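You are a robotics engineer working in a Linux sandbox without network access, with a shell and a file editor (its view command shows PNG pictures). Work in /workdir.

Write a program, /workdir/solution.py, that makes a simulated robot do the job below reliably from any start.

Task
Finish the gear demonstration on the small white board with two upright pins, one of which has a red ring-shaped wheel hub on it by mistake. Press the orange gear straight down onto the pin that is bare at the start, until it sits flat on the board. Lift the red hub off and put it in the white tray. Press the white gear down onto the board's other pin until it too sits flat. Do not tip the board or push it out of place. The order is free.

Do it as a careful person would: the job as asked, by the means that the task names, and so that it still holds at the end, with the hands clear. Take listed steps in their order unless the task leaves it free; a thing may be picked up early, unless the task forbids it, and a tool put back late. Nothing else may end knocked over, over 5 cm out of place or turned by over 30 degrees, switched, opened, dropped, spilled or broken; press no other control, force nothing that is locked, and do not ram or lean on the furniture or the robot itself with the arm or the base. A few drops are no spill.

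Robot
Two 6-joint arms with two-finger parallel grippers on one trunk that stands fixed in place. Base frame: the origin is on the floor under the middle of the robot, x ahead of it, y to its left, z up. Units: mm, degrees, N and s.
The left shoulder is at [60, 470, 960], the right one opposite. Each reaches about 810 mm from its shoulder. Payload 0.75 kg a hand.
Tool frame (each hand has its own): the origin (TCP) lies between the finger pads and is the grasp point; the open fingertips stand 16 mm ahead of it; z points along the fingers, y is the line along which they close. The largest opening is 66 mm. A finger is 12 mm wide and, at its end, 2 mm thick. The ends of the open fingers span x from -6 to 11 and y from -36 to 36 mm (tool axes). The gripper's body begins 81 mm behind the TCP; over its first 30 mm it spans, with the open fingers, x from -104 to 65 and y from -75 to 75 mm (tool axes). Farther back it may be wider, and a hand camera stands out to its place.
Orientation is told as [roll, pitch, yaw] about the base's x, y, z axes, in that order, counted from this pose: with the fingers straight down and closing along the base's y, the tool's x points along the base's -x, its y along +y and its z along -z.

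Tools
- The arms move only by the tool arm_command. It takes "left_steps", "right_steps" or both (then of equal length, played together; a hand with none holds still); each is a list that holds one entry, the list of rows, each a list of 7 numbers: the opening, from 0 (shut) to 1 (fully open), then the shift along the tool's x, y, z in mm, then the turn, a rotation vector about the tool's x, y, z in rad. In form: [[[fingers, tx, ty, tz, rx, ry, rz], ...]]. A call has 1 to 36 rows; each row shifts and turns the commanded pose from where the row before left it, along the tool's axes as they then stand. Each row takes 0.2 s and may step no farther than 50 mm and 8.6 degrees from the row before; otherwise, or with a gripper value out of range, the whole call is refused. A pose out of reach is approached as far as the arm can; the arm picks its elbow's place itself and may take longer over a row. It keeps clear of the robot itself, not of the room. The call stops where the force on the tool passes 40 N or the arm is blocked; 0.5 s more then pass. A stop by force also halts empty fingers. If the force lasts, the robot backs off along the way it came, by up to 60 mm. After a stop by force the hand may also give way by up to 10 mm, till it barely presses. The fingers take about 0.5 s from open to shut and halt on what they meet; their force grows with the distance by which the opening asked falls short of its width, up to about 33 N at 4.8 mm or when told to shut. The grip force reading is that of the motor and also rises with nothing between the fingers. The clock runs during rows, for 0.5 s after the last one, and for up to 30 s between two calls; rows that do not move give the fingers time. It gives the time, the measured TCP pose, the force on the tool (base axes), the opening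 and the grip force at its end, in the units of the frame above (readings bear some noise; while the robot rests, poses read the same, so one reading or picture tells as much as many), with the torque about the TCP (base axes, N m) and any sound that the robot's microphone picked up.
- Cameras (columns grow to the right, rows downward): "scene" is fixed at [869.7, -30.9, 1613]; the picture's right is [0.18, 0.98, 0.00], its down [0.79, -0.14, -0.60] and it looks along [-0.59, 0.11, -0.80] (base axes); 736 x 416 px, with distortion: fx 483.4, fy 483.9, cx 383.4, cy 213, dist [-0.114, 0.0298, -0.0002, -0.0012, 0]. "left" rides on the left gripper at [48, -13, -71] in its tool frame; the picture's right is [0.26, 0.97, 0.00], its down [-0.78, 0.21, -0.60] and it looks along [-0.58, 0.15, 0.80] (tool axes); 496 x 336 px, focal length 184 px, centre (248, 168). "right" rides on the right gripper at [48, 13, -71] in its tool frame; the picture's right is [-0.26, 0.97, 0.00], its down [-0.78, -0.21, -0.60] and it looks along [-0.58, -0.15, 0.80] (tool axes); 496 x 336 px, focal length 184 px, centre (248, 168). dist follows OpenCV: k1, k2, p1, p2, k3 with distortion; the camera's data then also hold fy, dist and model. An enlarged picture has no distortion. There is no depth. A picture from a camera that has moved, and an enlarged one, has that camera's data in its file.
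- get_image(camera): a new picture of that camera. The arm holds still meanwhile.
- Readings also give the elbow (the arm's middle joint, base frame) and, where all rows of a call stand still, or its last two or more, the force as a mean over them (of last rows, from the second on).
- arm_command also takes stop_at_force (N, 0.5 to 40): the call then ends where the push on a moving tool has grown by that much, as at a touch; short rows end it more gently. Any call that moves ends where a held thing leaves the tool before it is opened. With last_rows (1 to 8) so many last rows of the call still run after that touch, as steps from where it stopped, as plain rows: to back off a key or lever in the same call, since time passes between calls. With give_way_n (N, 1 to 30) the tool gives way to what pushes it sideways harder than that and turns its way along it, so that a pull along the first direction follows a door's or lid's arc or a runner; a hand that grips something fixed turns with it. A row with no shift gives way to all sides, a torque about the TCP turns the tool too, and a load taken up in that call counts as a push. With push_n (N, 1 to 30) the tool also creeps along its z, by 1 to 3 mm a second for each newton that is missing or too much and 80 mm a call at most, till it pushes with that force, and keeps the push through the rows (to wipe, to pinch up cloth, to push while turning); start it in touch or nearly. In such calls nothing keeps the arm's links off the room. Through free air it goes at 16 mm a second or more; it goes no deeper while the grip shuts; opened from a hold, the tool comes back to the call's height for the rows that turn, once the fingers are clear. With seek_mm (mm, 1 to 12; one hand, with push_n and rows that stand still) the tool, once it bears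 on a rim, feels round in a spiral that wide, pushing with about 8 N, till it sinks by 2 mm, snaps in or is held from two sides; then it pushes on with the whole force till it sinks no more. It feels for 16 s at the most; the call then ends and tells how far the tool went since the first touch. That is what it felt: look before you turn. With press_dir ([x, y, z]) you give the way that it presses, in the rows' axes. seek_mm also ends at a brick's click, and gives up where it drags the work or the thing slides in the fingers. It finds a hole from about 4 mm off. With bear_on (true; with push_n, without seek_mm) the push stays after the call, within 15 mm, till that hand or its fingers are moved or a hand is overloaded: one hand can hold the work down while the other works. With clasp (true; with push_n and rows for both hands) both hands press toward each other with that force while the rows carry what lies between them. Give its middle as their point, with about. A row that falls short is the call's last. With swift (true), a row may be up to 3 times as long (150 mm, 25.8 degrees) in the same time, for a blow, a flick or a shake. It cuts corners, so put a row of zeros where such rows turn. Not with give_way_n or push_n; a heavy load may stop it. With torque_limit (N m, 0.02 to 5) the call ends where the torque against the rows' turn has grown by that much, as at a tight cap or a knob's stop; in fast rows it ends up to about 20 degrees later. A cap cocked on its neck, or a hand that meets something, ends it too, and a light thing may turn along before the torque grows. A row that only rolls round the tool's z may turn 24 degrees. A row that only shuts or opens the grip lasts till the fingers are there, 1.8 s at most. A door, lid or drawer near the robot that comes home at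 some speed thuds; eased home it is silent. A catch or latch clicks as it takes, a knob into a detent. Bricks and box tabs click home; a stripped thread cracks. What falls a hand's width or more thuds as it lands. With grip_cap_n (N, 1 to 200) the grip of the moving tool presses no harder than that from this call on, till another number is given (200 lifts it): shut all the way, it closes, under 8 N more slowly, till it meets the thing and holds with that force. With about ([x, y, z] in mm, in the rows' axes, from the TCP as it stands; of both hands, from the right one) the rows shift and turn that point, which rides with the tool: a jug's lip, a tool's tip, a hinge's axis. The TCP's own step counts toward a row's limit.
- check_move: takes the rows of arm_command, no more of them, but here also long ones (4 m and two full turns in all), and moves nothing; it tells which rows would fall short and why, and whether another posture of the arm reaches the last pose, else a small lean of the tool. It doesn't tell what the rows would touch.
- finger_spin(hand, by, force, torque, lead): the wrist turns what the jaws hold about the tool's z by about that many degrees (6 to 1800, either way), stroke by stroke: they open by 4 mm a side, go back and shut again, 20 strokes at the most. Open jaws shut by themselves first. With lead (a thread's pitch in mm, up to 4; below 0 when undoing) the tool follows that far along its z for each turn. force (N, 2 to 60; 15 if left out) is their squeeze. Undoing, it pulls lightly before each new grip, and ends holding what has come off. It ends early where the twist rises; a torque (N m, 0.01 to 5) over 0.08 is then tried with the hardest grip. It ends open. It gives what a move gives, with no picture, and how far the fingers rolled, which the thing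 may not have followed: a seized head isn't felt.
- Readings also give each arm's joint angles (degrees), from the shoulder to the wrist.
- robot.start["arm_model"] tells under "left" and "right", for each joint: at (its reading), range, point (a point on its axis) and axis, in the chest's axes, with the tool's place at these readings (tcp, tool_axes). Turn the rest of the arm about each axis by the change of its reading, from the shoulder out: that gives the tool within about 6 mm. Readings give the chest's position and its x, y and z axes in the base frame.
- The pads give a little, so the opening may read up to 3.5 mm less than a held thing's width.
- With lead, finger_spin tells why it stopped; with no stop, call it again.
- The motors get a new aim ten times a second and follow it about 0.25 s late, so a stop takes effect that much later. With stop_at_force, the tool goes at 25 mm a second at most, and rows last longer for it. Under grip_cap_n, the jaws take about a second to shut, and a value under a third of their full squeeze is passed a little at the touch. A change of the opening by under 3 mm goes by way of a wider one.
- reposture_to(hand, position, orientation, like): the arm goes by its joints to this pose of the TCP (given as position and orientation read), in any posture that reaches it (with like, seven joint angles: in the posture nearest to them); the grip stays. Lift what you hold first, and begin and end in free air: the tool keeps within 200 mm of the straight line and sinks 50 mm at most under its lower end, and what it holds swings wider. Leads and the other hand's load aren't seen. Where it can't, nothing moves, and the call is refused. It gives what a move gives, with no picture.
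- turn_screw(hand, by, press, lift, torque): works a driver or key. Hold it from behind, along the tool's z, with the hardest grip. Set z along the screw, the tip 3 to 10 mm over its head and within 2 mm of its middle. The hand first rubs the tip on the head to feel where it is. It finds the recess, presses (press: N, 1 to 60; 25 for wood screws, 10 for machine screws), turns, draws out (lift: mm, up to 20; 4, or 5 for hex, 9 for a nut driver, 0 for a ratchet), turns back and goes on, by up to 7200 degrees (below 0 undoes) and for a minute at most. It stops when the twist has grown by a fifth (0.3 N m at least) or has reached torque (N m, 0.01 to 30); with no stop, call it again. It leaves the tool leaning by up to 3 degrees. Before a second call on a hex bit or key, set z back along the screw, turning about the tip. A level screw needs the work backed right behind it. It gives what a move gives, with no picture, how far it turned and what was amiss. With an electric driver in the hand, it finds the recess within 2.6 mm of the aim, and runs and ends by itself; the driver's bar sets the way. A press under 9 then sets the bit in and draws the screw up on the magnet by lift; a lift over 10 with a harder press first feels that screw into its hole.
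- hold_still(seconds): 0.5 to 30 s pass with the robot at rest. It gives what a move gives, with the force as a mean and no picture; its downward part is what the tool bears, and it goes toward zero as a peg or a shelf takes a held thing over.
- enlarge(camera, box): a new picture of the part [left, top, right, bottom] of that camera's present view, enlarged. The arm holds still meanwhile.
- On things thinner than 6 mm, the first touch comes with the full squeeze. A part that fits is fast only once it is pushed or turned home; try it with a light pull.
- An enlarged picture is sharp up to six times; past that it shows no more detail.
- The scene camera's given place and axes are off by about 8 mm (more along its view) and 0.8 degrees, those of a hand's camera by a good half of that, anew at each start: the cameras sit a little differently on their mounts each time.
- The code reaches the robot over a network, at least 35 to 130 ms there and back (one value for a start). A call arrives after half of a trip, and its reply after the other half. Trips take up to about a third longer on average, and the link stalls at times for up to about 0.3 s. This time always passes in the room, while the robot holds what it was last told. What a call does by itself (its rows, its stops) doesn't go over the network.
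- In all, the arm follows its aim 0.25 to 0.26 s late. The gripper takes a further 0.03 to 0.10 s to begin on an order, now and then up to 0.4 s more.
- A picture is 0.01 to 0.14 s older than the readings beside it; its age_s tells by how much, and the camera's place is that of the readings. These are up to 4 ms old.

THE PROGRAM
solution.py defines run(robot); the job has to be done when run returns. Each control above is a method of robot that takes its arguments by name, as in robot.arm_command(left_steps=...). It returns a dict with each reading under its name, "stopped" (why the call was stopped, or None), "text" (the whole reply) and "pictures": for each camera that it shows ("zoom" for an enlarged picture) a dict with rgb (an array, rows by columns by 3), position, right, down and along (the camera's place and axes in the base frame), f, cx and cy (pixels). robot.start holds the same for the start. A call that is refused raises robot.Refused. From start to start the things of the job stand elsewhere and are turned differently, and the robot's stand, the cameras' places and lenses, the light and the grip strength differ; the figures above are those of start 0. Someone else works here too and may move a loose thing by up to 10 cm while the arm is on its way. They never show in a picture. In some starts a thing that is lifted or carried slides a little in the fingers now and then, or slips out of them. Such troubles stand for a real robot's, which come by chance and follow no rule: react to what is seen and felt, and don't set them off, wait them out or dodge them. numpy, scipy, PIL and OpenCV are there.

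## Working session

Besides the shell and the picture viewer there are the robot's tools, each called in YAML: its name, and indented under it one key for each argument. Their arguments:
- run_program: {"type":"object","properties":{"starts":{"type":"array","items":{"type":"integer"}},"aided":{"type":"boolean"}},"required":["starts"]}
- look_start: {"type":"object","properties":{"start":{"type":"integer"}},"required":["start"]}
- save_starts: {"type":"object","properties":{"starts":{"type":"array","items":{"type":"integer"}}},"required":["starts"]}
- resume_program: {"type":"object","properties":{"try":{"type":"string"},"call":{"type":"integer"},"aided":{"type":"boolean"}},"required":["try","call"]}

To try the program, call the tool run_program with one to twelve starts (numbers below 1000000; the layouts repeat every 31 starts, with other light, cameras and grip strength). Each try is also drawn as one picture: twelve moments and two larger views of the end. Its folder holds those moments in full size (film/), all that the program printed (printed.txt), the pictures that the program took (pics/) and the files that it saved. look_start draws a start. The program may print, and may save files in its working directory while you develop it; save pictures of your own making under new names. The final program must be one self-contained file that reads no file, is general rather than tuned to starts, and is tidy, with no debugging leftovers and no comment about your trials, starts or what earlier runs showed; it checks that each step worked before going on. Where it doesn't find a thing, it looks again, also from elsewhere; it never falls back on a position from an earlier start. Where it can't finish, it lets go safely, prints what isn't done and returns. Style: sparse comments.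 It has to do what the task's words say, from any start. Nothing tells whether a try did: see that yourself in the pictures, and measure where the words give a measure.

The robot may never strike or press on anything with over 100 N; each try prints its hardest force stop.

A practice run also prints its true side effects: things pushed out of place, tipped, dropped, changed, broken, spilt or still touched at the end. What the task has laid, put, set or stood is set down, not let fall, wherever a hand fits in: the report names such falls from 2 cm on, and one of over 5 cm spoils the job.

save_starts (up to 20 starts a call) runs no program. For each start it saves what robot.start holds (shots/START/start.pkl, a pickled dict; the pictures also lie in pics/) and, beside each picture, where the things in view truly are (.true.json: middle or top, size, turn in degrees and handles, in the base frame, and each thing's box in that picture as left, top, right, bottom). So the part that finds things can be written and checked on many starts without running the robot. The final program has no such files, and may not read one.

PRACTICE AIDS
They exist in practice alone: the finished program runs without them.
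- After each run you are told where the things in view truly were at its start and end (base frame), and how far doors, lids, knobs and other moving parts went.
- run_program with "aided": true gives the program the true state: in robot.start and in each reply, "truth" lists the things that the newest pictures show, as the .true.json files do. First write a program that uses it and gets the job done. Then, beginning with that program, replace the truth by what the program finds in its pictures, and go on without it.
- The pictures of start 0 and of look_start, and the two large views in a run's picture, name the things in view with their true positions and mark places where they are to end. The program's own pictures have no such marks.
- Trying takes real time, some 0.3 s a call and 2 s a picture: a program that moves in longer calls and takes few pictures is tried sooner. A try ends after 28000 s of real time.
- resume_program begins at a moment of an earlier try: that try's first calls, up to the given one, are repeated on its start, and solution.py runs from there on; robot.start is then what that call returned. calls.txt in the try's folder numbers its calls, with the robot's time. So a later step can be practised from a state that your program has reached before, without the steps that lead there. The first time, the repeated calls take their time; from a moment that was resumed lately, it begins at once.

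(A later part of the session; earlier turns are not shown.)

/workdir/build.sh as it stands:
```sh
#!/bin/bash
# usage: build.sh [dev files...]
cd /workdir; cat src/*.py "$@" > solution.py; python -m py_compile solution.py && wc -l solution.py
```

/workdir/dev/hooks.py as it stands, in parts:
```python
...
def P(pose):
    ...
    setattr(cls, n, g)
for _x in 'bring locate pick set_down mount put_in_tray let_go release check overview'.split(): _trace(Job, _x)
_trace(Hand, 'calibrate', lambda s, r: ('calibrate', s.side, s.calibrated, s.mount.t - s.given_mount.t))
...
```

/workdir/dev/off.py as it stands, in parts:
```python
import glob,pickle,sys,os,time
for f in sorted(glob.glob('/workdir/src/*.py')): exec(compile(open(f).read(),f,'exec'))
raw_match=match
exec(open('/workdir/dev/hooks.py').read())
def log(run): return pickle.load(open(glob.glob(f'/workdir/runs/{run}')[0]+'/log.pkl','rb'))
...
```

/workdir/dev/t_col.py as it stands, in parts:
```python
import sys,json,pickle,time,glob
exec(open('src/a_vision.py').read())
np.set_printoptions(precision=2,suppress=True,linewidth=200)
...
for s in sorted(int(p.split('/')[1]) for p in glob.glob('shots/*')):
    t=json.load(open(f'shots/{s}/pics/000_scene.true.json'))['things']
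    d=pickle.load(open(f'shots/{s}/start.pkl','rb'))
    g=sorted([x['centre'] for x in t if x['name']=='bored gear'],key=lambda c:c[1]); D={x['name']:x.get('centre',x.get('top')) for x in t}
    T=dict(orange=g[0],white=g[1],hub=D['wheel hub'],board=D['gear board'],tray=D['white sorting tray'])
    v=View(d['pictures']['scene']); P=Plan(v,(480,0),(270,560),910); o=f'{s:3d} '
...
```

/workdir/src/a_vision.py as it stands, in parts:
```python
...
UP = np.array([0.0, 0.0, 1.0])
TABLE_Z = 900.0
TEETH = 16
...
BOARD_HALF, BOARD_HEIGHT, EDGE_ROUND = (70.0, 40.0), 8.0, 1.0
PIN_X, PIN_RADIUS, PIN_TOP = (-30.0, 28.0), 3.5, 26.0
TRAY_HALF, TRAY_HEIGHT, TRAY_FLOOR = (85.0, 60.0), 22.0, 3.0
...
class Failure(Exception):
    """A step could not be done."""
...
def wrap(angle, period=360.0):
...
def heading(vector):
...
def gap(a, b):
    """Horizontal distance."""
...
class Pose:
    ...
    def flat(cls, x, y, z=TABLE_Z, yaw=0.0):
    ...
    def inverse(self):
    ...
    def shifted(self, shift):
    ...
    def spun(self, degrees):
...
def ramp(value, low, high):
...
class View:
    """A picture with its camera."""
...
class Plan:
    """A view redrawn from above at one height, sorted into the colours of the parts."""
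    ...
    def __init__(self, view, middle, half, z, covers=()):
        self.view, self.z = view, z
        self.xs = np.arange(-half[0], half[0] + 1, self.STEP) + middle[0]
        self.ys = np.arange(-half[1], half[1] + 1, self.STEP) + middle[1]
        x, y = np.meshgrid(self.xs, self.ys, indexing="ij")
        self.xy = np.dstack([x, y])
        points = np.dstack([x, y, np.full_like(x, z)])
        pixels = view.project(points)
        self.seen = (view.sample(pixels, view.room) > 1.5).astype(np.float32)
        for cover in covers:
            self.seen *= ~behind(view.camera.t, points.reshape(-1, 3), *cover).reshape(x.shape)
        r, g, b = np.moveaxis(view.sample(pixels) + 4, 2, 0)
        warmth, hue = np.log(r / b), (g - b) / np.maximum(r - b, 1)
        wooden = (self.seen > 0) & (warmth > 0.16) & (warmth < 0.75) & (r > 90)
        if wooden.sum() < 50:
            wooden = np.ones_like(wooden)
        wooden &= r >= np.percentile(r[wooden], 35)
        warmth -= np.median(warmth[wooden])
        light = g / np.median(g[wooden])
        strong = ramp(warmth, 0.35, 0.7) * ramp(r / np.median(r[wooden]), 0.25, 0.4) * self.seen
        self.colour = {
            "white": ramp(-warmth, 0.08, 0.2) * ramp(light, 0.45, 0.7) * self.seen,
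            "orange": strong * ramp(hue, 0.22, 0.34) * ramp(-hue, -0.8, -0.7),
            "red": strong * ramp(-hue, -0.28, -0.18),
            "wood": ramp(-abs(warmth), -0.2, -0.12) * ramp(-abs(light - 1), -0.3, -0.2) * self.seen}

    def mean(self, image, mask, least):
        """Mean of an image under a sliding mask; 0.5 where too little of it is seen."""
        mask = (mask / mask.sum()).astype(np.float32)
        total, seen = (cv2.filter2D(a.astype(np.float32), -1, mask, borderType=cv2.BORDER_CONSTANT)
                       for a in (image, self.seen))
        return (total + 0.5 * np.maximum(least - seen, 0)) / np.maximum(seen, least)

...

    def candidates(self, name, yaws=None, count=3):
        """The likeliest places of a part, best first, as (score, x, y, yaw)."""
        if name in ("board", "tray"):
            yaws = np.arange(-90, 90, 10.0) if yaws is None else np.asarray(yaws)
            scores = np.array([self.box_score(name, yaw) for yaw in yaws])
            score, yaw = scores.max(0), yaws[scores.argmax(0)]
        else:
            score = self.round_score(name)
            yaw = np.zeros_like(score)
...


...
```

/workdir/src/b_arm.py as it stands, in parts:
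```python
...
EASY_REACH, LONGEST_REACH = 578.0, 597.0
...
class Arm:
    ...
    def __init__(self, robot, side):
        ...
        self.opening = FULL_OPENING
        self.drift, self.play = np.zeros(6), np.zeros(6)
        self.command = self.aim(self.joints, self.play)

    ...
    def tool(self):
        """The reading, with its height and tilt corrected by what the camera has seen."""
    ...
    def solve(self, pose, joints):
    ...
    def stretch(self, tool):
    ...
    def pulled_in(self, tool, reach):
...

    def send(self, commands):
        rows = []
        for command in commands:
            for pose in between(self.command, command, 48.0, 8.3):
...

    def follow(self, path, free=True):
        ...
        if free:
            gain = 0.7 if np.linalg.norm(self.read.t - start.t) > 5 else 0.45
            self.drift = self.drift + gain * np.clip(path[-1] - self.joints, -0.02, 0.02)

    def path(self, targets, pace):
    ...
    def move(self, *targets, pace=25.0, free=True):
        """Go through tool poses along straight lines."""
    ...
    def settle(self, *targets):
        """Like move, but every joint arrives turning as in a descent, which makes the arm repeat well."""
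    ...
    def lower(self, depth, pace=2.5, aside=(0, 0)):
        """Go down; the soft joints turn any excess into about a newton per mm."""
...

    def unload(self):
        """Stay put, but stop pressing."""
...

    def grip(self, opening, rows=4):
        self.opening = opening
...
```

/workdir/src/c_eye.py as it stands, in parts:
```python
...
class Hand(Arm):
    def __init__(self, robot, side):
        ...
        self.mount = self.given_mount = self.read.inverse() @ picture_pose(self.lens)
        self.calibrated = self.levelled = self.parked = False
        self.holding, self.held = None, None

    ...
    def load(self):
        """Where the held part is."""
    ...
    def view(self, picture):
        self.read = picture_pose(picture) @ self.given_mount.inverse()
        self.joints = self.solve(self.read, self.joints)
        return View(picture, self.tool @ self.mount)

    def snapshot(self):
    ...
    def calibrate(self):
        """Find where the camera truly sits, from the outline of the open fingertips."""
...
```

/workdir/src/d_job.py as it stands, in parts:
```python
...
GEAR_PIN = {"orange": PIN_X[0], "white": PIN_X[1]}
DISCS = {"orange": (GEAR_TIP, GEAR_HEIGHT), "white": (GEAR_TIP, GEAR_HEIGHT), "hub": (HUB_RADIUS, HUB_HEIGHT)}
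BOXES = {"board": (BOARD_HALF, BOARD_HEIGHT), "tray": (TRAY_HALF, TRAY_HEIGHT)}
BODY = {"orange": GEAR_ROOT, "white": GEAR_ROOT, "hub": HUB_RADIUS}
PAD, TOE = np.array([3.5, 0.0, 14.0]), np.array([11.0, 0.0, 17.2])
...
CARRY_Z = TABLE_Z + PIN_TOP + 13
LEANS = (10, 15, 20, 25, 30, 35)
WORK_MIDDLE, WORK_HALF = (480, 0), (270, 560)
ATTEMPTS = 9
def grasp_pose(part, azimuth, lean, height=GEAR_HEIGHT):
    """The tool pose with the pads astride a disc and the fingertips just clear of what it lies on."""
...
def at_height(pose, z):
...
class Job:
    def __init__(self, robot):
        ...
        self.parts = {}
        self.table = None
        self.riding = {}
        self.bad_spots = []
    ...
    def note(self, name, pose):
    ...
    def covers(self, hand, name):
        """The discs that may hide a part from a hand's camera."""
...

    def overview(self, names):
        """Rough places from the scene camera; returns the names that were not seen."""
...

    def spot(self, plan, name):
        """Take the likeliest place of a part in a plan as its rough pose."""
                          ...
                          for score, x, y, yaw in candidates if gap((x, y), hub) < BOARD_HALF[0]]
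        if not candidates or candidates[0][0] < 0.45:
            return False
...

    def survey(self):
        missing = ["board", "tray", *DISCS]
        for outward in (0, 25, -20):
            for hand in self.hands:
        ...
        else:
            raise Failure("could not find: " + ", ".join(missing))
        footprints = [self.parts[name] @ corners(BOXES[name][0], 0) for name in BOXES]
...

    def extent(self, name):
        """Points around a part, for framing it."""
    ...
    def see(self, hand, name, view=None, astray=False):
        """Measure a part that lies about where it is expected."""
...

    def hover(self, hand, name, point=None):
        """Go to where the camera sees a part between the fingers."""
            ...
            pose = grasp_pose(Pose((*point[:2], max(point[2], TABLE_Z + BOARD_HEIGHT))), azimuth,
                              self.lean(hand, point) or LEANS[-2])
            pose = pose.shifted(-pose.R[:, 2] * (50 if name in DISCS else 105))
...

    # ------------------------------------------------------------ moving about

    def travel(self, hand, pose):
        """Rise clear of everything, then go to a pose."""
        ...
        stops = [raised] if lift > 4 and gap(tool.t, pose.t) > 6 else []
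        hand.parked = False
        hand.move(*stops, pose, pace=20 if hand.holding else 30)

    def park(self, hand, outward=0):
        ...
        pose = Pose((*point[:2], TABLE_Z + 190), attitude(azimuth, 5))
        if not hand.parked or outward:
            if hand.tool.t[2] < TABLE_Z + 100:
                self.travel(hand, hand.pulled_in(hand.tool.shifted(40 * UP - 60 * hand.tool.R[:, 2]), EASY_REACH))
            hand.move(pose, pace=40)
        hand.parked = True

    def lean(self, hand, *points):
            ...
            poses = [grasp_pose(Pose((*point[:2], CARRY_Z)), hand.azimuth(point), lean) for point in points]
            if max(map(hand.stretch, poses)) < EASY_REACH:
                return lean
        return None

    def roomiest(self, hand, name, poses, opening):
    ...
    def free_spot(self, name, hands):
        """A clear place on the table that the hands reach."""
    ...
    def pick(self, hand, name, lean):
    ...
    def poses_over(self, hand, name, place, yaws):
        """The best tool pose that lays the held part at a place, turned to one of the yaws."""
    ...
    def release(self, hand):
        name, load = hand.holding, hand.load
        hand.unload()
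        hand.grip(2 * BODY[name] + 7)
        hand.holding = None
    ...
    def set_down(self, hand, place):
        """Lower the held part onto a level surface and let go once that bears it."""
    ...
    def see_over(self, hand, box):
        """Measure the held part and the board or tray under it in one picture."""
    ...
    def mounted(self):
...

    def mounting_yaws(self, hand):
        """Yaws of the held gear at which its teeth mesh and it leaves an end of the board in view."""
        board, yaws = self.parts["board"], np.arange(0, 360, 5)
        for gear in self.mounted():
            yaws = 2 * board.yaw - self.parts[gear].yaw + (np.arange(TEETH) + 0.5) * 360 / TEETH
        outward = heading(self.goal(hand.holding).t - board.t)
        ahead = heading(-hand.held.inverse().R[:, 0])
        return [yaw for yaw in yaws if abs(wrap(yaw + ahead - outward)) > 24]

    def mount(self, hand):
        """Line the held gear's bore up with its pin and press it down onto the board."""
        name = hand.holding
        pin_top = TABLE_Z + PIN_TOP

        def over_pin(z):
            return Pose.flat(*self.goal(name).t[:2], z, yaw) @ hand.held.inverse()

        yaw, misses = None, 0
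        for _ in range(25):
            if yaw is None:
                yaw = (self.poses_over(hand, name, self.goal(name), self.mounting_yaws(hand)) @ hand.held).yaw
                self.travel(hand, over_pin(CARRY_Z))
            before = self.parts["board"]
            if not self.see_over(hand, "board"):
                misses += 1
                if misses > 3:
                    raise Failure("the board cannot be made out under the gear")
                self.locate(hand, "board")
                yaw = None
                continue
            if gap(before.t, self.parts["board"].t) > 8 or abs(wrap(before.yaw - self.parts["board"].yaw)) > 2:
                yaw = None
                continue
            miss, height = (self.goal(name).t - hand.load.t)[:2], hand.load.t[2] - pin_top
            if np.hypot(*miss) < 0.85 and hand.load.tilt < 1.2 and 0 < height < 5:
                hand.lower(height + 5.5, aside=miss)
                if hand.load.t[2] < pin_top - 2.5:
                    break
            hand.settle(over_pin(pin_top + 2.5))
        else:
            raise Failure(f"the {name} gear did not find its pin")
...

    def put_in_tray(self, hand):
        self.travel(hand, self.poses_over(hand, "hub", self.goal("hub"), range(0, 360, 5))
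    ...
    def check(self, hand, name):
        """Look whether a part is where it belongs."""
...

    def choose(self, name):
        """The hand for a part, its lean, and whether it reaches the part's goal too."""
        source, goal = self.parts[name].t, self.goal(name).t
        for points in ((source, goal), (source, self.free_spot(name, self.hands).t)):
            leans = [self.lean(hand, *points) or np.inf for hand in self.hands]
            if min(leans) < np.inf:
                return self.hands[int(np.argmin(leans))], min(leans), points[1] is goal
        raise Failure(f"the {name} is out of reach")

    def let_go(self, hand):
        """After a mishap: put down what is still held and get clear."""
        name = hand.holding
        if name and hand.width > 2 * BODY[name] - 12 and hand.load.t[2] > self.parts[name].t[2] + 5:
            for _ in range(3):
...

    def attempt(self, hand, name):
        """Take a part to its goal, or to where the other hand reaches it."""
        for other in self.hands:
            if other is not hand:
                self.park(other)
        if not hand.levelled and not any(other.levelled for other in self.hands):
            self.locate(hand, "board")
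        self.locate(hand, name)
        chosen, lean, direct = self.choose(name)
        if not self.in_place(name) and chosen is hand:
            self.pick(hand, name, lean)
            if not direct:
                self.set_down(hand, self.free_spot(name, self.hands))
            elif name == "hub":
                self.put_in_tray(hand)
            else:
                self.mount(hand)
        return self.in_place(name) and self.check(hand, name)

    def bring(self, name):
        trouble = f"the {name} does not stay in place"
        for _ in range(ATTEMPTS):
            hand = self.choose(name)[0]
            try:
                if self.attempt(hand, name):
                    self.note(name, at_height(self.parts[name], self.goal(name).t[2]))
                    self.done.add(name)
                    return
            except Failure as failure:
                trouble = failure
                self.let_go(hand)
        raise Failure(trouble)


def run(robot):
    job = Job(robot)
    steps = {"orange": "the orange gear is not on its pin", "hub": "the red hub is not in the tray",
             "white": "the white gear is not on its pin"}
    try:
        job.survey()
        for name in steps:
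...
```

```bash
cd /workdir && cat > dev/t_creep.py <<'E'
import re,glob,pickle,numpy as np
np.set_printoptions(precision=2,suppress=True,linewidth=200)
for run in sorted(glob.glob('runs/016_*')):
    L=open(run+'/trace.txt').read().split('\n'); G=pickle.load(open(run+'/log.pkl','rb'))
    M={m['n']:m for m in G['matches']}; D=[]
    for i,l in enumerate(L):
        if 'settle err' in l:
            t=np.array(re.search(r'tool \[(.*?)\]',l)[1].split(),float)
            n=next(int(re.search(r'#(\d+)',x)[1]) for x in L[i:] if '#' in x)
            D.append(G['views'][M[n]['view']]['tool'][0]-t)
    D=np.array(D); print(run,len(D),D.mean(0),D.std(0),abs(D).max(0))
E
python dev/t_creep.py
```

```text
runs/016_start1 8 [-0.03 -0.26  0.03] [0.13 0.1  0.13] [0.2  0.42 0.26]
runs/016_start12 6 [ 0.28  0.06 -0.03] [0.41 0.11 0.19] [0.62 0.25 0.32]
runs/016_start13 11 [-0.36 -0.17  0.23] [0.21 0.1  0.25] [0.69 0.27 0.52]
runs/016_start17 19 [ 0.47  0.18 -0.29] [0.21 0.14 0.24] [0.87 0.4  0.74]
runs/016_start22 26 [0.04 0.11 0.22] [0.18 0.22 0.19] [0.41 1.   0.56]
runs/016_start30 10 [ 0.44  0.09 -0.32] [0.26 0.17 0.25] [0.81 0.44 0.75]
```

```bash
cd /workdir && cp -r src src_v2 && python - <<'E'
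import re
p='src/a_vision.py'; s=open(p).read()
s=s.replace('''        strong = ramp(warmth, 0.35, 0.7) * ramp(r / np.median(r[wooden]), 0.25, 0.4) * self.seen
''','''        glow = r / np.median(r[wooden])
        strong = ramp(warmth * np.sqrt(glow), 0.22, 0.45) * ramp(glow, 0.25, 0.4) * self.seen
''')
s=s.replace('''            "red": strong * ramp(-hue, -0.28, -0.18),
            "wood": ramp(-abs(warmth), -0.2, -0.12) * ramp(-abs(light - 1), -0.3, -0.2) * self.seen}
''','''            "red": strong * ramp(-hue, -0.28, -0.18)}
''')
s=s.replace('''        """Mean of an image under a sliding mask; 0.5 where too little of it is seen."""''','''        """Mean of an image under a sliding mask; it tends to a third where too little is seen."""''')
s=s.replace("(total + 0.5 * np.maximum(least - seen, 0))","(total + np.maximum(least - seen, 0) / 3)")
open(p,'w').write(s)
E
python dev/t_col.py | cut -c1-72
grep -h -A1 "MOUNT\|SET_DOWN\|PUT_IN" runs/016_*/trace.txt >/dev/null; python - <<'E'
import re,glob,numpy as np
for run in sorted(glob.glob('/workdir/runs/01[0-6]_*')):
    try: L=open(run+'/trace.txt').read().split('\n')
    except: continue
    out=[];prev=None
    for l in L:
        if ' PICK' in l: prev=None
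        m=re.search(r'held \[(.*?)\]',l)
        if m:
            h=np.array(m[1].split(),float)
            if prev is not None and np.linalg.norm(h-prev)>0.4: out.append((l.split()[0],(h-prev).round(1)))
            prev=h
    print(run[14:],out)
E
```

```text
  0 o 0.99/0.52  w 1.00/0.64  h 1.00/0.22  b 0.98/0.59  t 1.00/0.54   [2
  1 o 1.00/0.34  w 1.00/0.56  h 1.00/0.17  b 0.98/0.58  t 1.00/0.55   [2
  2 o 1.00/0.28  w 1.00/0.63  h 1.00/0.26  b 0.89/0.71  t 1.00/0.56   [2
  3 o 0.99/0.33  w 1.00/0.55  h 1.00/0.17  b 0.97/0.58  t 1.00/0.61   [2
  4 o 0.98/0.49  w 0.93/0.87  h 0.93/0.26  b 0.81/0.71  t 0.76/0.55   [2
  5 o 1.00/0.26  w 1.00/0.62  h 1.00/0.25  b 0.88/0.62  t 0.99/0.67   [2
  6 o 1.00/0.35  w 1.00/0.71  h 0.99/0.15  b 0.95/0.74  t 1.00/0.54   [2
  7 o 1.00/0.32  w 1.00/0.61  h 1.00/0.33  b 0.91/0.69  t 0.89/0.48   [2
  8 o 0.99/0.30  w 0.99/0.60  h 1.00/0.27  b 0.97/0.63  t 0.88/0.55   [2
  9 o 0.99/0.40  w 1.00/0.56  h 0.99/0.28  b 0.97/0.57  t 1.00/0.59   [2
 10 o 1.00/0.24  w 1.00/0.65  h 1.00/0.25  b 0.92/0.69  t 0.81/0.46   [2
 11 o 0.99/0.28  w 1.00/0.55  h 1.00/0.28  b 0.93/0.67  t 0.94/0.63   [2
 12 o 0.99/0.50  w 0.99/0.54  h 0.99/0.25  b 0.94/0.75  t 1.00/0.63   [2
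 13 o 1.00/0.51  w 1.00/0.58  h 1.00/0.24  b 0.98/0.63  t 0.99/0.55   [2
 14 o 1.00/0.17  w 1.00/0.57  h 1.00/0.18  b 0.98/0.60  t 1.00/0.56   [2
 15 o 1.00/0.20  w 1.00/0.64  h 1.00/0.19  b 0.97/0.59  t 1.00/0.72   [2
 16 o 0.99/0.37  w 1.00/0.53  h 1.00/0.28  b 0.97/0.57  t 1.00/0.62   [2
 17 o 0.82/0.54  w 1.00/0.52  h 0.95/0.41  b 0.88/0.63  t 0.94/0.55   [2
 18 o 0.97/0.32  w 0.91/0.53  h 0.90/0.32  b 0.77/0.71  t 0.76/0.50   [2
 19 o 0.99/0.22  w 0.97/0.58  h 0.97/0.22  b 0.94/0.63  t 1.00/0.58   [2
 20 o 0.99/0.18  w 1.00/0.61  h 1.00/0.20  b 0.91/0.60  t 1.00/0.71   [2
 21 o 0.99/0.27  w 0.99/0.59  h 1.00/0.25  b 0.98/0.72  t 0.97/0.63   [2
 22 o 1.00/0.49!!w 0.95/0.59!!h 0.98/0.27!!b 0.92/0.61!!t 0.75/0.54!! [2
 23 o 0.99/0.22  w 1.00/0.61  h 1.00/0.22  b 0.97/0.67  t 0.90/0.51   [2
 24 o 0.99/0.29  w 0.98/0.62  h 1.00/0.28  b 0.96/0.64  t 0.88/0.77   [2
 25 o 1.00/0.18  w 0.99/0.59  h 0.99/0.17  b 0.97/0.58  t 1.00/0.56   [2
 26 o 0.97/0.41  w 0.99/0.53  h 0.94/0.30  b 0.88/0.61  t 0.77/0.50   [2
 27 o 1.00/0.46  w 1.00/0.58  h 1.00/0.29  b 0.97/0.59  t 1.00/0.61   [2
 28 o 1.00/0.47  w 1.00/0.59  h 1.00/0.21  b 0.95/0.58  t 1.00/0.62   [2
 29 o 0.99/0.21  w 1.00/0.59  h 1.00/0.19  b 0.95/0.69  t 0.77/0.53   [2
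 30 o 0.92/0.45  w 1.00/0.59  h 1.00/0.18  b 0.95/0.59  t 0.99/0.57   [2
010_start0 []
010_start1 []
010_start2 []
010_start3 []
012_start3 []
016_start1 []
016_start12 []
016_start13 []
016_start17 []
016_start22 []
016_start30 []
```

```bash
cd /workdir && python - <<'E'
import sys,json,pickle,time,glob
for f in sorted(glob.glob('/workdir/src/*.py')): exec(compile(open(f).read(),f,'exec'))
class R: pass
rows=[]
for s in range(31):
    t=json.load(open(f'shots/{s}/pics/000_scene.true.json'))['things']
    R.start=pickle.load(open(f'shots/{s}/start.pkl','rb'))
    g=sorted([x['centre'] for x in t if x['name']=='bored gear'],key=lambda c:c[1]); D={x['name']:x.get('centre',x.get('top')) for x in t}
    J=Job(R)
    def dist(p): return int(min(gap(p,h.shoulder) for h in J.hands))
    b=np.array(D['gear board'])
    rows.append(f"{s}: o{g[0][:2]}{dist(g[0])} w{g[1][:2]}{dist(g[1])} b{D['gear board'][:2]}{dist(b+[28,0,0])} t{dist(D['white sorting tray'])}".replace('.0','').replace(', ',','))
print('\n'.join('   '.join(rows[i:i+2]) for i in range(0,31,2)))
h=J.hands[0]
for lean in (10,20,25,30,35,40,45):
    for r in range(500,800,2):
        if h.stretch(grasp_pose(Pose((60+r,470,CARRY_Z)),0,lean))>EASY_REACH: break
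    print(lean,r,end='; ')
print([ (x['name'],x.get('centre',x.get('top')),x.get('size')) for x in t])
E
```

```text
0: o[468,84]561 w[425,253]424 b[563,170]609 t634   1: o[379,-4]564 w[457,235]461 b[515,70]627 t536
2: o[433,-4]596 w[381,274]376 b[495,120]580 t550   3: o[351,79]487 w[481,249]475 b[480,105]577 t529
4: o[504,6]642 w[453,255]447 b[561,120]634 t603   5: o[400,120]488 w[509,311]476 b[527,170]578 t607
6: o[490,45]604 w[404,303]382 b[560,170]607 t632   7: o[416,-40]558 w[369,232]390 b[480,67]602 t506
8: o[453,25]593 w[508,226]510 b[530,133]601 t585   9: o[391,66]522 w[552,259]535 b[546,170]595 t622
10: o[517,38]628 w[455,232]461 b[571,170]616 t641   11: o[397,-66]526 w[444,179]481 b[482,70]602 t509
12: o[334,52]499 w[318,308]304 b[347,170]435 t486   13: o[471,52]586 w[519,268]501 b[572,170]617 t641
14: o[431,66]548 w[496,269]480 b[543,170]592 t619   15: o[529,34]640 w[502,255]491 b[530,162]585 t604
16: o[344,-57]501 w[440,202]464 b[439,70]570 t475   17: o[428,22]579 w[378,247]388 b[422,120]524 t496
18: o[476,70]577 w[561,333]519 b[571,170]616 t641   19: o[465,-18]606 w[465,159]510 b[495,70]611 t520
20: o[409,-43]551 w[405,216]428 b[422,70]558 t462   21: o[345,19]533 w[344,251]358 b[480,135]559 t548
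22: o[539,-178]561 w[458,151]510 b[530,-72]637 t486   23: o[403,15]569 w[360,208]398 b[419,120]521 t494
24: o[416,-17]576 w[470,225]477 b[530,80]632 t554   25: o[348,17]536 w[444,223]456 b[485,120]572 t543
26: o[424,87]528 w[435,275]422 b[429,170]497 t537   27: o[329,99]458 w[441,331]405 b[449,170]513 t551
28: o[411,-20]570 w[330,175]399 b[405,70]546 t449   29: o[469,0]622 w[533,208]540 b[525,120]604 t574
30: o[538,35]646 w[433,300]409 b[564,170]610 t635
10 578; 20 618; 25 636; 30 656; 35 674; 40 692; 45 710; [('bored gear', [538.0, 35.0, 904.0], [50.0, 50.0, 9.0]), ('first gear pin', [534.0, 170.0, 908.0], [20.0, 20.0]), ('wheel hub', [592.0, 166.0, 913.0], [52.0, 52.0, 11.0]), ('white sorting tray', [554.0, -70.0, 903.0], [156.0, 106.0]), ('bored gear', [433.0, 300.0, 904.0], [50.0, 50.0, 9.0]), ('second gear pin', [592.0, 170.0, 908.0], [20.0, 20.0]), ('gear board', [564.0, 170.0, 913.0], [140.0, 80.0, 26.0]), ('second island drawer', [486.0, 351.0, 784.0], None), ('glue stick', [640.0, 450.0, 948.0], [25.0, 24.0, 97.0]), ('sorting tray', [554.0, -70.0, 911.0], [170.0, 120.0, 22.0]), ('third island drawer', [486.0, -233.0, 784.0], None), ('hex driver', [740.0, 470.0, 910.0], [154.0, 19.0, 20.0]), ('printed cube', [734.0, 120.0, 914.0], [28.0, 28.0, 28.0]), ('second pull-out board', [528.0, 351.0, 681.0], None)]
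```

```bash
cd /workdir && python - <<'E'
def sub(p,a,b,n=1):
    s=open(p).read(); assert s.count(a)>=1,(p,a); open(p,'w').write(s.replace(a,b) if n==0 else s.replace(a,b,n))
def block(p,start,end,new):
    s=open(p).read(); i=s.index(start); j=s.index(end,i) if end else len(s); open(p,'w').write(s[:i]+new+s[j:])
A,B,C,D=['src/'+x for x in('a_vision.py','b_arm.py','c_eye.py','d_job.py')]

sub(B,"self.drift, self.play = np.zeros(6), np.zeros(6)","self.drift, self.play, self.gain = np.zeros(6), np.zeros(6), 0.0")
sub(B,'''    def send(self, commands):
        rows = []
''','''    def send(self, commands):
        rows, self.gain = [], 0.0
''')
sub(B,'''            gain = 0.7 if np.linalg.norm(self.read.t - start.t) > 5 else 0.45
            self.drift = self.drift + gain * np.clip(path[-1] - self.joints, -0.02, 0.02)
''','''            self.gain = 0.7 if np.linalg.norm(self.read.t - start.t) > 5 else 0.45
            self.learn(path[-1])

    def learn(self, wanted):
        """Allow in later moves for what the joints missed in the last free one."""
        self.drift = self.drift + self.gain * np.clip(wanted - self.joints, -0.02, 0.02)
''')
block(B,"    def unload(self):","    def grip(self","")
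sub(C,'''        self.joints = self.solve(self.read, self.joints)
        return View''','''        before, self.joints = self.joints, self.solve(self.read, self.joints)
        self.learn(before)
        return View''')

sub(D,"LEANS = (10, 15, 20, 25, 30, 35)\n","LEANS, EASY_LEAN = range(10, 50, 5), 35\nPARKINGS = (0, 25, -20)\n")
sub(D,"self.lean(hand, point) or LEANS[-2])","min(self.lean(hand, point), EASY_LEAN))")
sub(D,'''            if max(map(hand.stretch, poses)) < EASY_REACH:
                return lean
        return None
''','''            if max(map(hand.stretch, poses)) < EASY_REACH + max(lean - EASY_LEAN, 0):
                return lean
        return np.inf
''')
block(D,"    def overview(self, names):","    def spot(",'''    def scene_plan(self):
        view = View(self.robot.get_image(camera="scene")["pictures"]["scene"])
        view.camera = view.camera.shifted(self.scene_error)
        return Plan(view, WORK_MIDDLE, WORK_HALF, TABLE_Z + 10)

    def overview(self, names):
        """Rough places from the scene camera; returns the names that were not seen."""
        plan = self.scene_plan()
        return [name for name in names if not self.spot(plan, name)]

''')
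sub(D,"        self.table = None\n","        self.table, self.scene_error = None, np.zeros(3)\n")
sub(D,"candidates[0][0] < 0.45:","candidates[0][0] < (0.5 if name in BOXES else 0.6):")
sub(D,"for outward in (0, 25, -20):","for outward in PARKINGS:")
sub(D,'''    def extent(self, name):''','''    def align_scene(self, hand):
        """Correct the scene camera's places by a close look at the board."""
        rough = self.parts["board"].t
        self.locate(hand, "board")
        if gap(rough, self.parts["board"].t) < 50:
            self.scene_error = (self.parts["board"].t - rough) * [1, 1, 0]
            self.table += self.scene_error[:2].astype(np.float32)
            for name in {"tray", *DISCS} - set(self.riding):
                self.parts[name] = self.parts[name].shifted(self.scene_error)

    def extent(self, name):''')
block(D,"    def hover(self","    # ------------------------------------------------------------ moving about",'''    def hover(self, hand, name, aside=(0, 0)):
        """Go to where the camera sees a part between the fingers."""
        point = self.parts[name].t + [*aside, 0]
        azimuth = hand.azimuth(point)
        if hand.holding:
            lean = np.degrees(np.arccos(-hand.tool.R[2, 2]))
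            pose = grasp_pose(Pose((*point[:2], CARRY_Z + 4)), azimuth, lean)
        else:
            pose = grasp_pose(Pose((*point[:2], max(point[2], TABLE_Z + BOARD_HEIGHT))), azimuth,
                              min(self.lean(hand, point), EASY_LEAN))
            pose = pose.shifted(-pose.R[:, 2] * (50 if name in DISCS and not any(aside) else 105))
        self.travel(hand, hand.pulled_in(pose, EASY_REACH + 8))

    def search(self, hand, name, aside=(0, 0)):
        """Look for a part with the hand camera, at and around its last known place."""
        self.hover(hand, name, aside)
        if not hand.calibrated and not hand.levelled:
            hand.calibrate()
        if not any(aside) and self.see(hand, name):
            return True
        for _ in range(2):
            height = TABLE_Z + {**DISCS, **BOXES}[name][1]
            if not self.spot(Plan(hand.snapshot(), self.parts[name].t, (165, 165), height, self.covers(hand, name)), name):
                return False
            self.hover(hand, name)
            if self.see(hand, name, astray=name in DISCS):
                return True
        return False

    def locate(self, hand, name):
        """Find a part: where it was, else anywhere in the scene camera's view, else from around its place."""
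        last = self.parts[name]
        if self.search(hand, name):
            return
        for outward in PARKINGS:
            for other in self.hands:
                if not other.holding:
                    self.park(other, outward)
            if not self.overview([name]) and self.search(hand, name):
                return
        for aside in ((70, 70), (70, -70), (-70, 70), (-70, -70)):
            self.note(name, last)
            if self.search(hand, name, aside):
                return
        self.note(name, last)
        raise Failure(f"could not find the {name}")

''')
sub(D,"        hand.parked = False\n        hand.move(*stops","        hand.parked = None\n        hand.move(*stops")
sub(D,"        if not hand.parked or outward:\n","        if hand.parked != outward:\n")
sub(D,"        hand.parked = True\n","        hand.parked = outward\n")
sub(C,"self.calibrated = self.levelled = self.parked = False\n        self.holding, self.held = None, None","self.calibrated = self.levelled = False\n        self.holding = self.held = self.parked = None")
sub(D,'''        hand.unload()
        hand.grip(2 * BODY[name] + 7)''','''        hand.grip(2 * BODY[name] + 7)''')
block(D,"    def mounting_yaws(","    def put_in_tray(",'''    def mounting_yaws(self, hand):
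        """Yaws of the held gear on the board at which its teeth mesh and an end of the board stays in view."""
        yaws = np.arange(0, 360, 5)
        for gear in self.mounted():
            yaws = self.parts["board"].yaw - self.parts[gear].yaw + (np.arange(TEETH) + 0.5) * 360 / TEETH
        outward = heading([GEAR_PIN[hand.holding], 0])
        ahead = heading(-hand.held.inverse().R[:, 0])
        return [yaw for yaw in yaws if abs(wrap(yaw + ahead - outward)) > 30]

    def thread(self, hand, yaw):
        """Steer the held gear over its pin and lower it; tells whether the pin went in."""
        name, pin_top, bumps = hand.holding, TABLE_Z + PIN_TOP, 0

        def over_pin(z):
            return self.goal(name) @ Pose.flat(0, 0, z - TABLE_Z - BOARD_HEIGHT, yaw) @ hand.held.inverse()

        self.travel(hand, over_pin(CARRY_Z))
        for look in range(15):
            before = self.goal(name).t - hand.rise * UP
            if bumps > 1 or not self.see_over(hand, "board"):
                break
            jump = np.linalg.norm(self.goal(name).t - hand.rise * UP - before)
            miss, height = (self.goal(name).t - hand.load.t)[:2], hand.load.t[2] - pin_top
            if np.hypot(*miss) < 0.85 and hand.load.tilt < 1.2 and height < 5.5 and jump < 2.5:
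                hand.lower(max(height, -3) + 5.5, aside=miss)
                if hand.load.t[2] < pin_top - 2.5:
                    return True
                bumps += 1
            if hand.load.t[2] < pin_top:
                hand.move(hand.tool.shifted((pin_top + 5 - hand.load.t[2]) * UP), pace=4, free=False)
            if jump > 12:
                self.travel(hand, over_pin(CARRY_Z))
            else:
                hand.settle(over_pin(pin_top + (3 if look else 6)))
        return False

    def mount(self, hand):
        """Line the held gear's bore up with its pin and press it down onto the board."""
        name, tried = hand.holding, []
        for _ in range(5):
            board = self.parts["board"]
            yaws = [board.yaw + yaw for yaw in self.mounting_yaws(hand)
                    if all(abs(wrap(yaw - other)) > 20 for other in tried[-2:])]
            yaw = (self.poses_over(hand, name, self.goal(name), yaws) @ hand.held).yaw - board.yaw
            if self.thread(hand, yaw):
                break
            self.locate(hand, "board")
            if gap(board.t, self.parts["board"].t) < 15:
                tried.append(yaw)
        else:
            raise Failure(f"the {name} gear did not find its pin")
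        seat = self.goal(name).t
        hand.lower(hand.load.t[2] - seat[2] + 1.5, aside=(seat - hand.load.t)[:2])
        for _ in range(2):
            if hand.load.t[2] - seat[2] > 0.7:
                hand.lower(2)
        self.note(name, at_height(self.release(hand), seat[2]))

''')
block(D,"    def choose(self","    def let_go(",'''    def choose(self, name):
        """The hand for a part, its lean, and whether it takes the part all the way to its goal."""
        source, goal = self.parts[name].t, self.goal(name).t
        leans = [self.lean(hand, source, goal) for hand in self.hands]
        needed = min(self.lean(hand, goal) for hand in self.hands)
        direct = min(leans) <= max(needed, EASY_LEAN)
        if not direct:
            leans = [self.lean(hand, source, self.free_spot(name, self.hands).t) for hand in self.hands]
        if min(leans) == np.inf:
            return min(self.hands, key=lambda hand: gap(hand.shoulder, source)), np.inf, False
        return self.hands[int(np.argmin(leans))], min(leans), direct

''')
block(D,"    def attempt(self",None,'''    def attempt(self, hand, name):
        """Take a part to its goal, or to where the other hand reaches it; tells whether it is in place."""
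        for other in self.hands:
            if other is not hand:
                self.park(other)
        if not any(other.levelled for other in self.hands):
            self.align_scene(hand)
        self.locate(hand, name)
        if self.near_goal(name, self.parts[name].t, self.goal(name).t) and self.check(hand, name):
            return True
        chosen, lean, direct = self.choose(name)
        if lean == np.inf:
            raise Failure(f"the {name} or its place is out of reach")
        if chosen is not hand:
            return False
        self.pick(hand, name, lean)
        if not direct:
            self.set_down(hand, self.free_spot(name, self.hands))
            return False
        if name == "hub":
            self.put_in_tray(hand)
        else:
            self.mount(hand)
        return self.check(hand, name)

    def bring(self, name):
        trouble = f"the {name} does not stay in place"
        for _ in range(ATTEMPTS):
            hand = self.choose(name)[0]
            try:
                if self.attempt(hand, name):
                    self.note(name, at_height(self.parts[name], self.goal(name).t[2]))
                    self.done.add(name)
                    return
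            except Failure as failure:
                trouble = failure
                self.let_go(hand)
        raise Failure(trouble)

    def review(self):
        """With the hands clear, strike off what the scene camera shows away from its place."""
        for hand in self.hands:
            self.park(hand)
        plan = self.scene_plan()
        for name, box in (("orange", "board"), ("hub", "tray")):
            part, under = plan.candidates(name)[0], plan.candidates(box)[0]
            if min(part[0], under[0]) > 0.7 and gap(part[1:3], under[1:3]) > max(BOXES[box][0]) - 15:
                self.done.discard(name)


def run(robot):
    job = Job(robot)
    steps = {"orange": "the orange gear is not on its pin", "hub": "the red hub is not in the tray",
             "white": "the white gear is not on its pin"}
    try:
        job.survey()
        for again in (False, True):
            if again:
                job.review()
            for name in steps:
                if name not in job.done:
                    job.bring(name)
    except (Failure, robot.Refused) as failure:
        print("Gave up:", failure)
    for hand in job.hands:
        with suppress(Failure, robot.Refused):
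            job.let_go(hand)
            job.park(hand)
    missing = [text for name, text in steps.items() if name not in job.done]
    print("Not done: " + "; ".join(missing) if missing else "Done: both gears sit on their pins, the hub is in the tray.")
''')
sub(D,'''        if self.near_goal(name, self.parts[name].t, self.goal(name).t) and self.check(hand, name):''','''        near = gap(self.parts[name].t, self.goal(name).t) < (TRAY_HALF[0] if name == "hub" else BODY[name])
        if near and self.check(hand, name):''')
sub('dev/hooks.py',"check overview'.split()","check overview thread review search'.split()")
E
./build.sh dev/hooks.py
```

```text
1320 solution.py
```

```bash
cd /workdir && python - <<'E'
def sub(p,a,b,n=1):
    s=open(p).read(); assert s.count(a)>=1,(p,a); open(p,'w').write(s.replace(a,b,n))
D='src/d_job.py'
sub(D,"            if hand.load.t[2] < pin_top:\n","            if hand.load.t[2] < pin_top + 1.2:\n")
sub(D,"(3 if look else 6)","(6 if height > 9 else 3)")
sub(D,"for look in range(15):","for _ in range(15):")
sub(D,"            job.let_go(hand)\n            job.park(hand)","            if hand.holding:\n                job.let_go(hand)\n            job.park(hand)")
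E
python - <<'E'
import sys,json,pickle,time,glob
exec(open('/workdir/src/a_vision.py').read())
import os; os.chdir('/workdir')
for s in (0,2,4,6,7,12,15,18,21,24):
    t=json.load(open(f'shots/{s}/pics/000_scene.true.json'))['things']
    d=pickle.load(open(f'shots/{s}/start.pkl','rb'))
    v=View(d['pictures']['scene']); P=Plan(v,(480,0),(270,560),910); o=f'{s:3d} '
    for k in ('white','orange','board','tray'):
        for c in P.candidates(k)[1:2]:
            n=min(t,key=lambda x:gap(x.get('centre',x.get('top')),c[1:3]))
            o+=f"| {k} {c[0]:.2f} ({c[1]:.0f},{c[2]:.0f}) {n['name'][:12]} {gap(n.get('centre',n.get('top')),c[1:3]):.0f} "
    print(o)
E
```

```text
  0 | white 0.64 (615,-517) third island 312 | orange 0.52 (748,463) second islan 285 | board 0.59 (600,-59) white sortin 48 | tray 0.54 (592,-66) white sortin 40 
  2 | white 0.63 (654,-408) third island 210 | orange 0.28 (295,-472) third island 269 | board 0.71 (683,-426) third island 244 | tray 0.56 (527,-134) white sortin 44 
  4 | white 0.87 (659,-514) white printe 13 | orange 0.49 (732,-304) white printe 231 | board 0.71 (741,-432) white printe 120 | tray 0.55 (712,-411) white printe 123 
  6 | white 0.71 (348,-327) third island 129 | orange 0.35 (682,436) hex driver 35 | board 0.74 (391,-340) third island 116 | tray 0.54 (406,-358) third island 129 
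  7 | white 0.61 (725,-403) third island 313 | orange 0.32 (267,-410) third island 211 | board 0.69 (500,-178) white sortin 30 | tray 0.48 (484,47) gear board 21 
 12 | white 0.54 (325,146) first gear p 25 | orange 0.50 (717,-523) white printe 111 | board 0.75 (303,162) first gear p 16 | tray 0.63 (296,-77) white sortin 42 
 15 | white 0.64 (602,438) glue stick 53 | orange 0.20 (278,-501) white printe 387 | board 0.59 (472,-86) white sortin 49 | tray 0.72 (684,-472) white printe 57 
 18 | white 0.53 (624,-103) white sortin 71 | orange 0.32 (273,475) second islan 205 | board 0.71 (518,-58) white sortin 45 | tray 0.50 (591,192) second gear  23 
 21 | white 0.59 (452,112) first gear p 23 | orange 0.27 (277,511) second islan 226 | board 0.72 (610,-418) third island 254 | tray 0.63 (657,-407) third island 281 
 24 | white 0.62 (480,52) first gear p 35 | orange 0.29 (269,-478) third island 291 | board 0.64 (554,-180) white sortin 39 | tray 0.77 (658,-491) third island 270 
```

```bash
cd /workdir && python - <<'E'
def block(p,start,end,new):
    s=open(p).read(); i=s.index(start); j=s.index(end,i) if end else len(s); open(p,'w').write(s[:i]+new+s[j:])
D='src/d_job.py'
block(D,"    def spot(self","    def survey(",'''    def box_under(self, point, margin=0.0):
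        return [box for box in BOXES if box in self.parts
                and all(abs(self.parts[box].inverse() @ (*point[:2], TABLE_Z))[:2] < np.add(BOXES[box][0], margin))]

    def spot(self, plan, name):
        """Take the likeliest place of a part in a plan as its rough pose."""
        known = self.parts.get(name)
        near = (known or self.parts["board"]).t if self.parts else plan.candidates("hub")[0][1:3]
        best, least = None, 0.5 if name in BOXES else 0.6
        for score, x, y, yaw in plan.candidates(name):
            distance = gap((x, y), near)
            score -= 0.3 * ramp(distance, 250, 450) if self.parts else distance > BOARD_HALF[0]
            mistaken = name not in ("orange", "hub") and set(self.box_under((x, y), 10)) - {name}
            if score > least and not mistaken:
                best, least = Pose.flat(x, y, TABLE_Z, yaw), score
        if best is None:
            return False
        if name in BOXES:
            ahead = known.yaw if known else heading(np.subtract(near[:2], best.t[:2]))
            best = at_height(best.spun(180 * (abs(wrap(best.yaw - ahead)) > 90)), TABLE_Z)
        else:
            best = at_height(best, TABLE_Z + sum(FLOORS[box] for box in self.box_under(best.t)[:1]))
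        self.note(name, best)
        return True

''')
s=open(D).read()
s=s.replace('BODY = {','FLOORS = {"board": BOARD_HEIGHT, "tray": TRAY_FLOOR}\nBODY = {',1)
s=s.replace('''        return [name for name in names if not self.spot(plan, name)]
''','''        for index, name in enumerate(names):
            if not self.spot(plan, name):
                return names[index:]
        return []
''')
s=s.replace("returns the names that were not seen.","returns the names still to be seen.")
s=s.replace('''raise Failure("could not find: " + ", ".join(missing))''','''raise Failure(f"could not find the {missing[0]}")''')
open(D,'w').write(s)
s=open('src/a_vision.py').read().replace("yaws=None, count=3","count=5").replace("            yaws = np.arange(-90, 90, 10.0) if yaws is None else np.asarray(yaws)\n","            yaws = np.arange(-90, 90, 10.0)\n"); open('src/a_vision.py','w').write(s)
E
cat > dev/t_survey.py <<'E'
import sys,json,pickle,time,glob
for f in sorted(glob.glob('/workdir/src/*.py')): exec(compile(open(f).read(),f,'exec'))
class R:
    @staticmethod
    def get_image(camera): return R.start
o=[]
for s in range(31):
    t=json.load(open(f'/workdir/shots/{s}/pics/000_scene.true.json'))['things']
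    R.start=pickle.load(open(f'/workdir/shots/{s}/start.pkl','rb'))
    g=sorted([x['centre'] for x in t if x['name']=='bored gear'],key=lambda c:c[1]); D={x['name']:x.get('centre',x.get('top')) for x in t}
    T=dict(orange=g[0],white=g[1],hub=D['wheel hub'],board=D['gear board'],tray=D['white sorting tray'])
    J=Job(R); m=J.overview(["board","tray",*DISCS])
    e=J.parts['board'].t-np.array(T['board'])
    o.append(f"{s}:{m or ''} {np.hypot(*e[:2]):.0f} y{J.parts['board'].yaw:.0f} "+','.join(f"{gap(J.parts[k].t-e,T[k]):.0f}" for k in J.parts if k!='board')+' '+''.join(r[0] for r in J.riding))
print(' | '.join(o))
E
python dev/t_survey.py && ./build.sh dev/hooks.py
```

```text
0: 3 y0 4,2,1,6 h | 1: 13 y0 4,4,2,7 h | 2: 17 y0 4,5,6,8 h | 3: 29 y0 5,3,1,7 h | 4: 16 y0 25,5,3,17 h | 5: 4 y0 2,3,5,3 h | 6: 2 y0 10,3,2,8 h | 7: 14 y0 7,2,1,5 h | 8: 9 y0 13,2,1,8 h | 9: 14 y0 6,6,1,4 h | 10: 10 y0 10,3,1,5 h | 11: 2 y0 8,3,1,5 h | 12: 16 y0 9,2,6,8 h | 13: 5 y0 8,0,2,4 h | 14: 13 y0 0,4,2,5 h | 15: 9 y0 7,1,2,7 h | 16: 7 y0 4,1,2,6 h | 17: 23 y0 5,5,3,10 h | 18: 7 y0 11,1,8,15 h | 19: 7 y0 10,2,2,12 h | 20: 16 y0 3,3,4,8 h | 21: 16 y0 11,3,1,6 h | 22: 40 y0 7,5,9,9 h | 23: 5 y0 13,2,2,3 h | 24: 15 y0 15,1,2,9 h | 25: 10 y0 6,3,1,7 h | 26: 14 y0 16,3,1,13 h | 27: 12 y0 3,1,5,6 h | 28: 12 y0 9,2,1,7 h | 29: 29 y0 16,2,1,6 h | 30: 8 y0 8,2,4,6 h
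1329 solution.py
```

run_program:
  starts: [35]
  aided: true

```text
start 35: the program ran to its end; ended at 190 s after 114 calls; force stops 0; side effects: none; picture: runs/017_start35/film.png
truly, at the start (base frame, mm): bored gear middle [504.0, 6.0, 904.0], turned 53.0 degrees; first gear pin top [531.0, 120.0, 908.0], turned -90.0 degrees; wheel hub middle [589.0, 116.0, 913.0], turned 0.0 degrees; white sorting tray top [551.0, -120.0, 903.0], turned 0.0 degrees; bored gear middle [453.0, 255.0, 904.0], turned -49.0 degrees; second gear pin top [589.0, 120.0, 908.0], turned -90.0 degrees; gear board middle [561.0, 120.0, 913.0], turned 0.0 degrees; sorting tray middle [551.0, -120.0, 911.0], turned 0.0 degrees; second island drawer middle [486.0, 301.0, 784.0], slid to 0.0 (shut 0.0, open 312.0); glue stick middle [640.0, 400.0, 948.0], turned 0.0 degrees; third island drawer middle [486.0, -283.0, 784.0], slid to 0.0 (shut 0.0, open 312.0)
truly, at the end (base frame, mm): bored gear middle [527.0, 118.0, 912.0], turned 65.0 degrees; first gear pin top [527.0, 118.0, 908.0], turned -90.0 degrees; wheel hub middle [549.0, -118.0, 908.0], turned -30.0 degrees; white sorting tray top [552.0, -121.0, 903.0], turned 0.0 degrees; bored gear middle [585.0, 118.0, 912.0], turned -47.0 degrees; second gear pin top [585.0, 119.0, 908.0], turned -90.0 degrees; glue stick middle [640.0, 400.0, 948.0], turned 0.0 degrees; second island drawer middle [486.0, 301.0, 784.0], slid to 0.0 (shut 0.0, open 312.0); third island drawer middle [486.0, -283.0, 784.0], slid to 0.0 (shut 0.0, open 312.0); white printer model dial middle [665.0, -525.0, 940.0], turned to -0.0 degrees (shut 0.0, open 60.0); sorting tray middle [552.0, -121.0, 911.0], turned 0.0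 degrees; gear board middle [557.0, 118.0, 913.0], turned 0.0 degrees
truly, parts that move: second island drawer slides from 0 (shut) to 312 (open) mm: 0 at the start, 0 to 0 on the way, 0 at the end; third island drawer slides from 0 (shut) to 312 (open) mm: 0 at the start, 0 to 0 on the way, 0 at the end; white printer model dial turns from 0 (shut) to 60 (open) degrees: -0 at the start, -0 to -0 on the way, -0 at the end; second pull-out board slides from 0 (shut) to 300 (open) mm: 0 at the start, 0 to 0 on the way, 0 at the end; third pull-out board slides from 0 (shut) to 300 (open) mm: 0 at the start, 0 to 0 on the way, 0 at the end; wheel hub rib slides from 0 (shut) to 2 (open) mm: -0 at the start, -0 to -0 on the way, -0 at the end
Done: both gears sit on their pins, the hub is in the tray.
```

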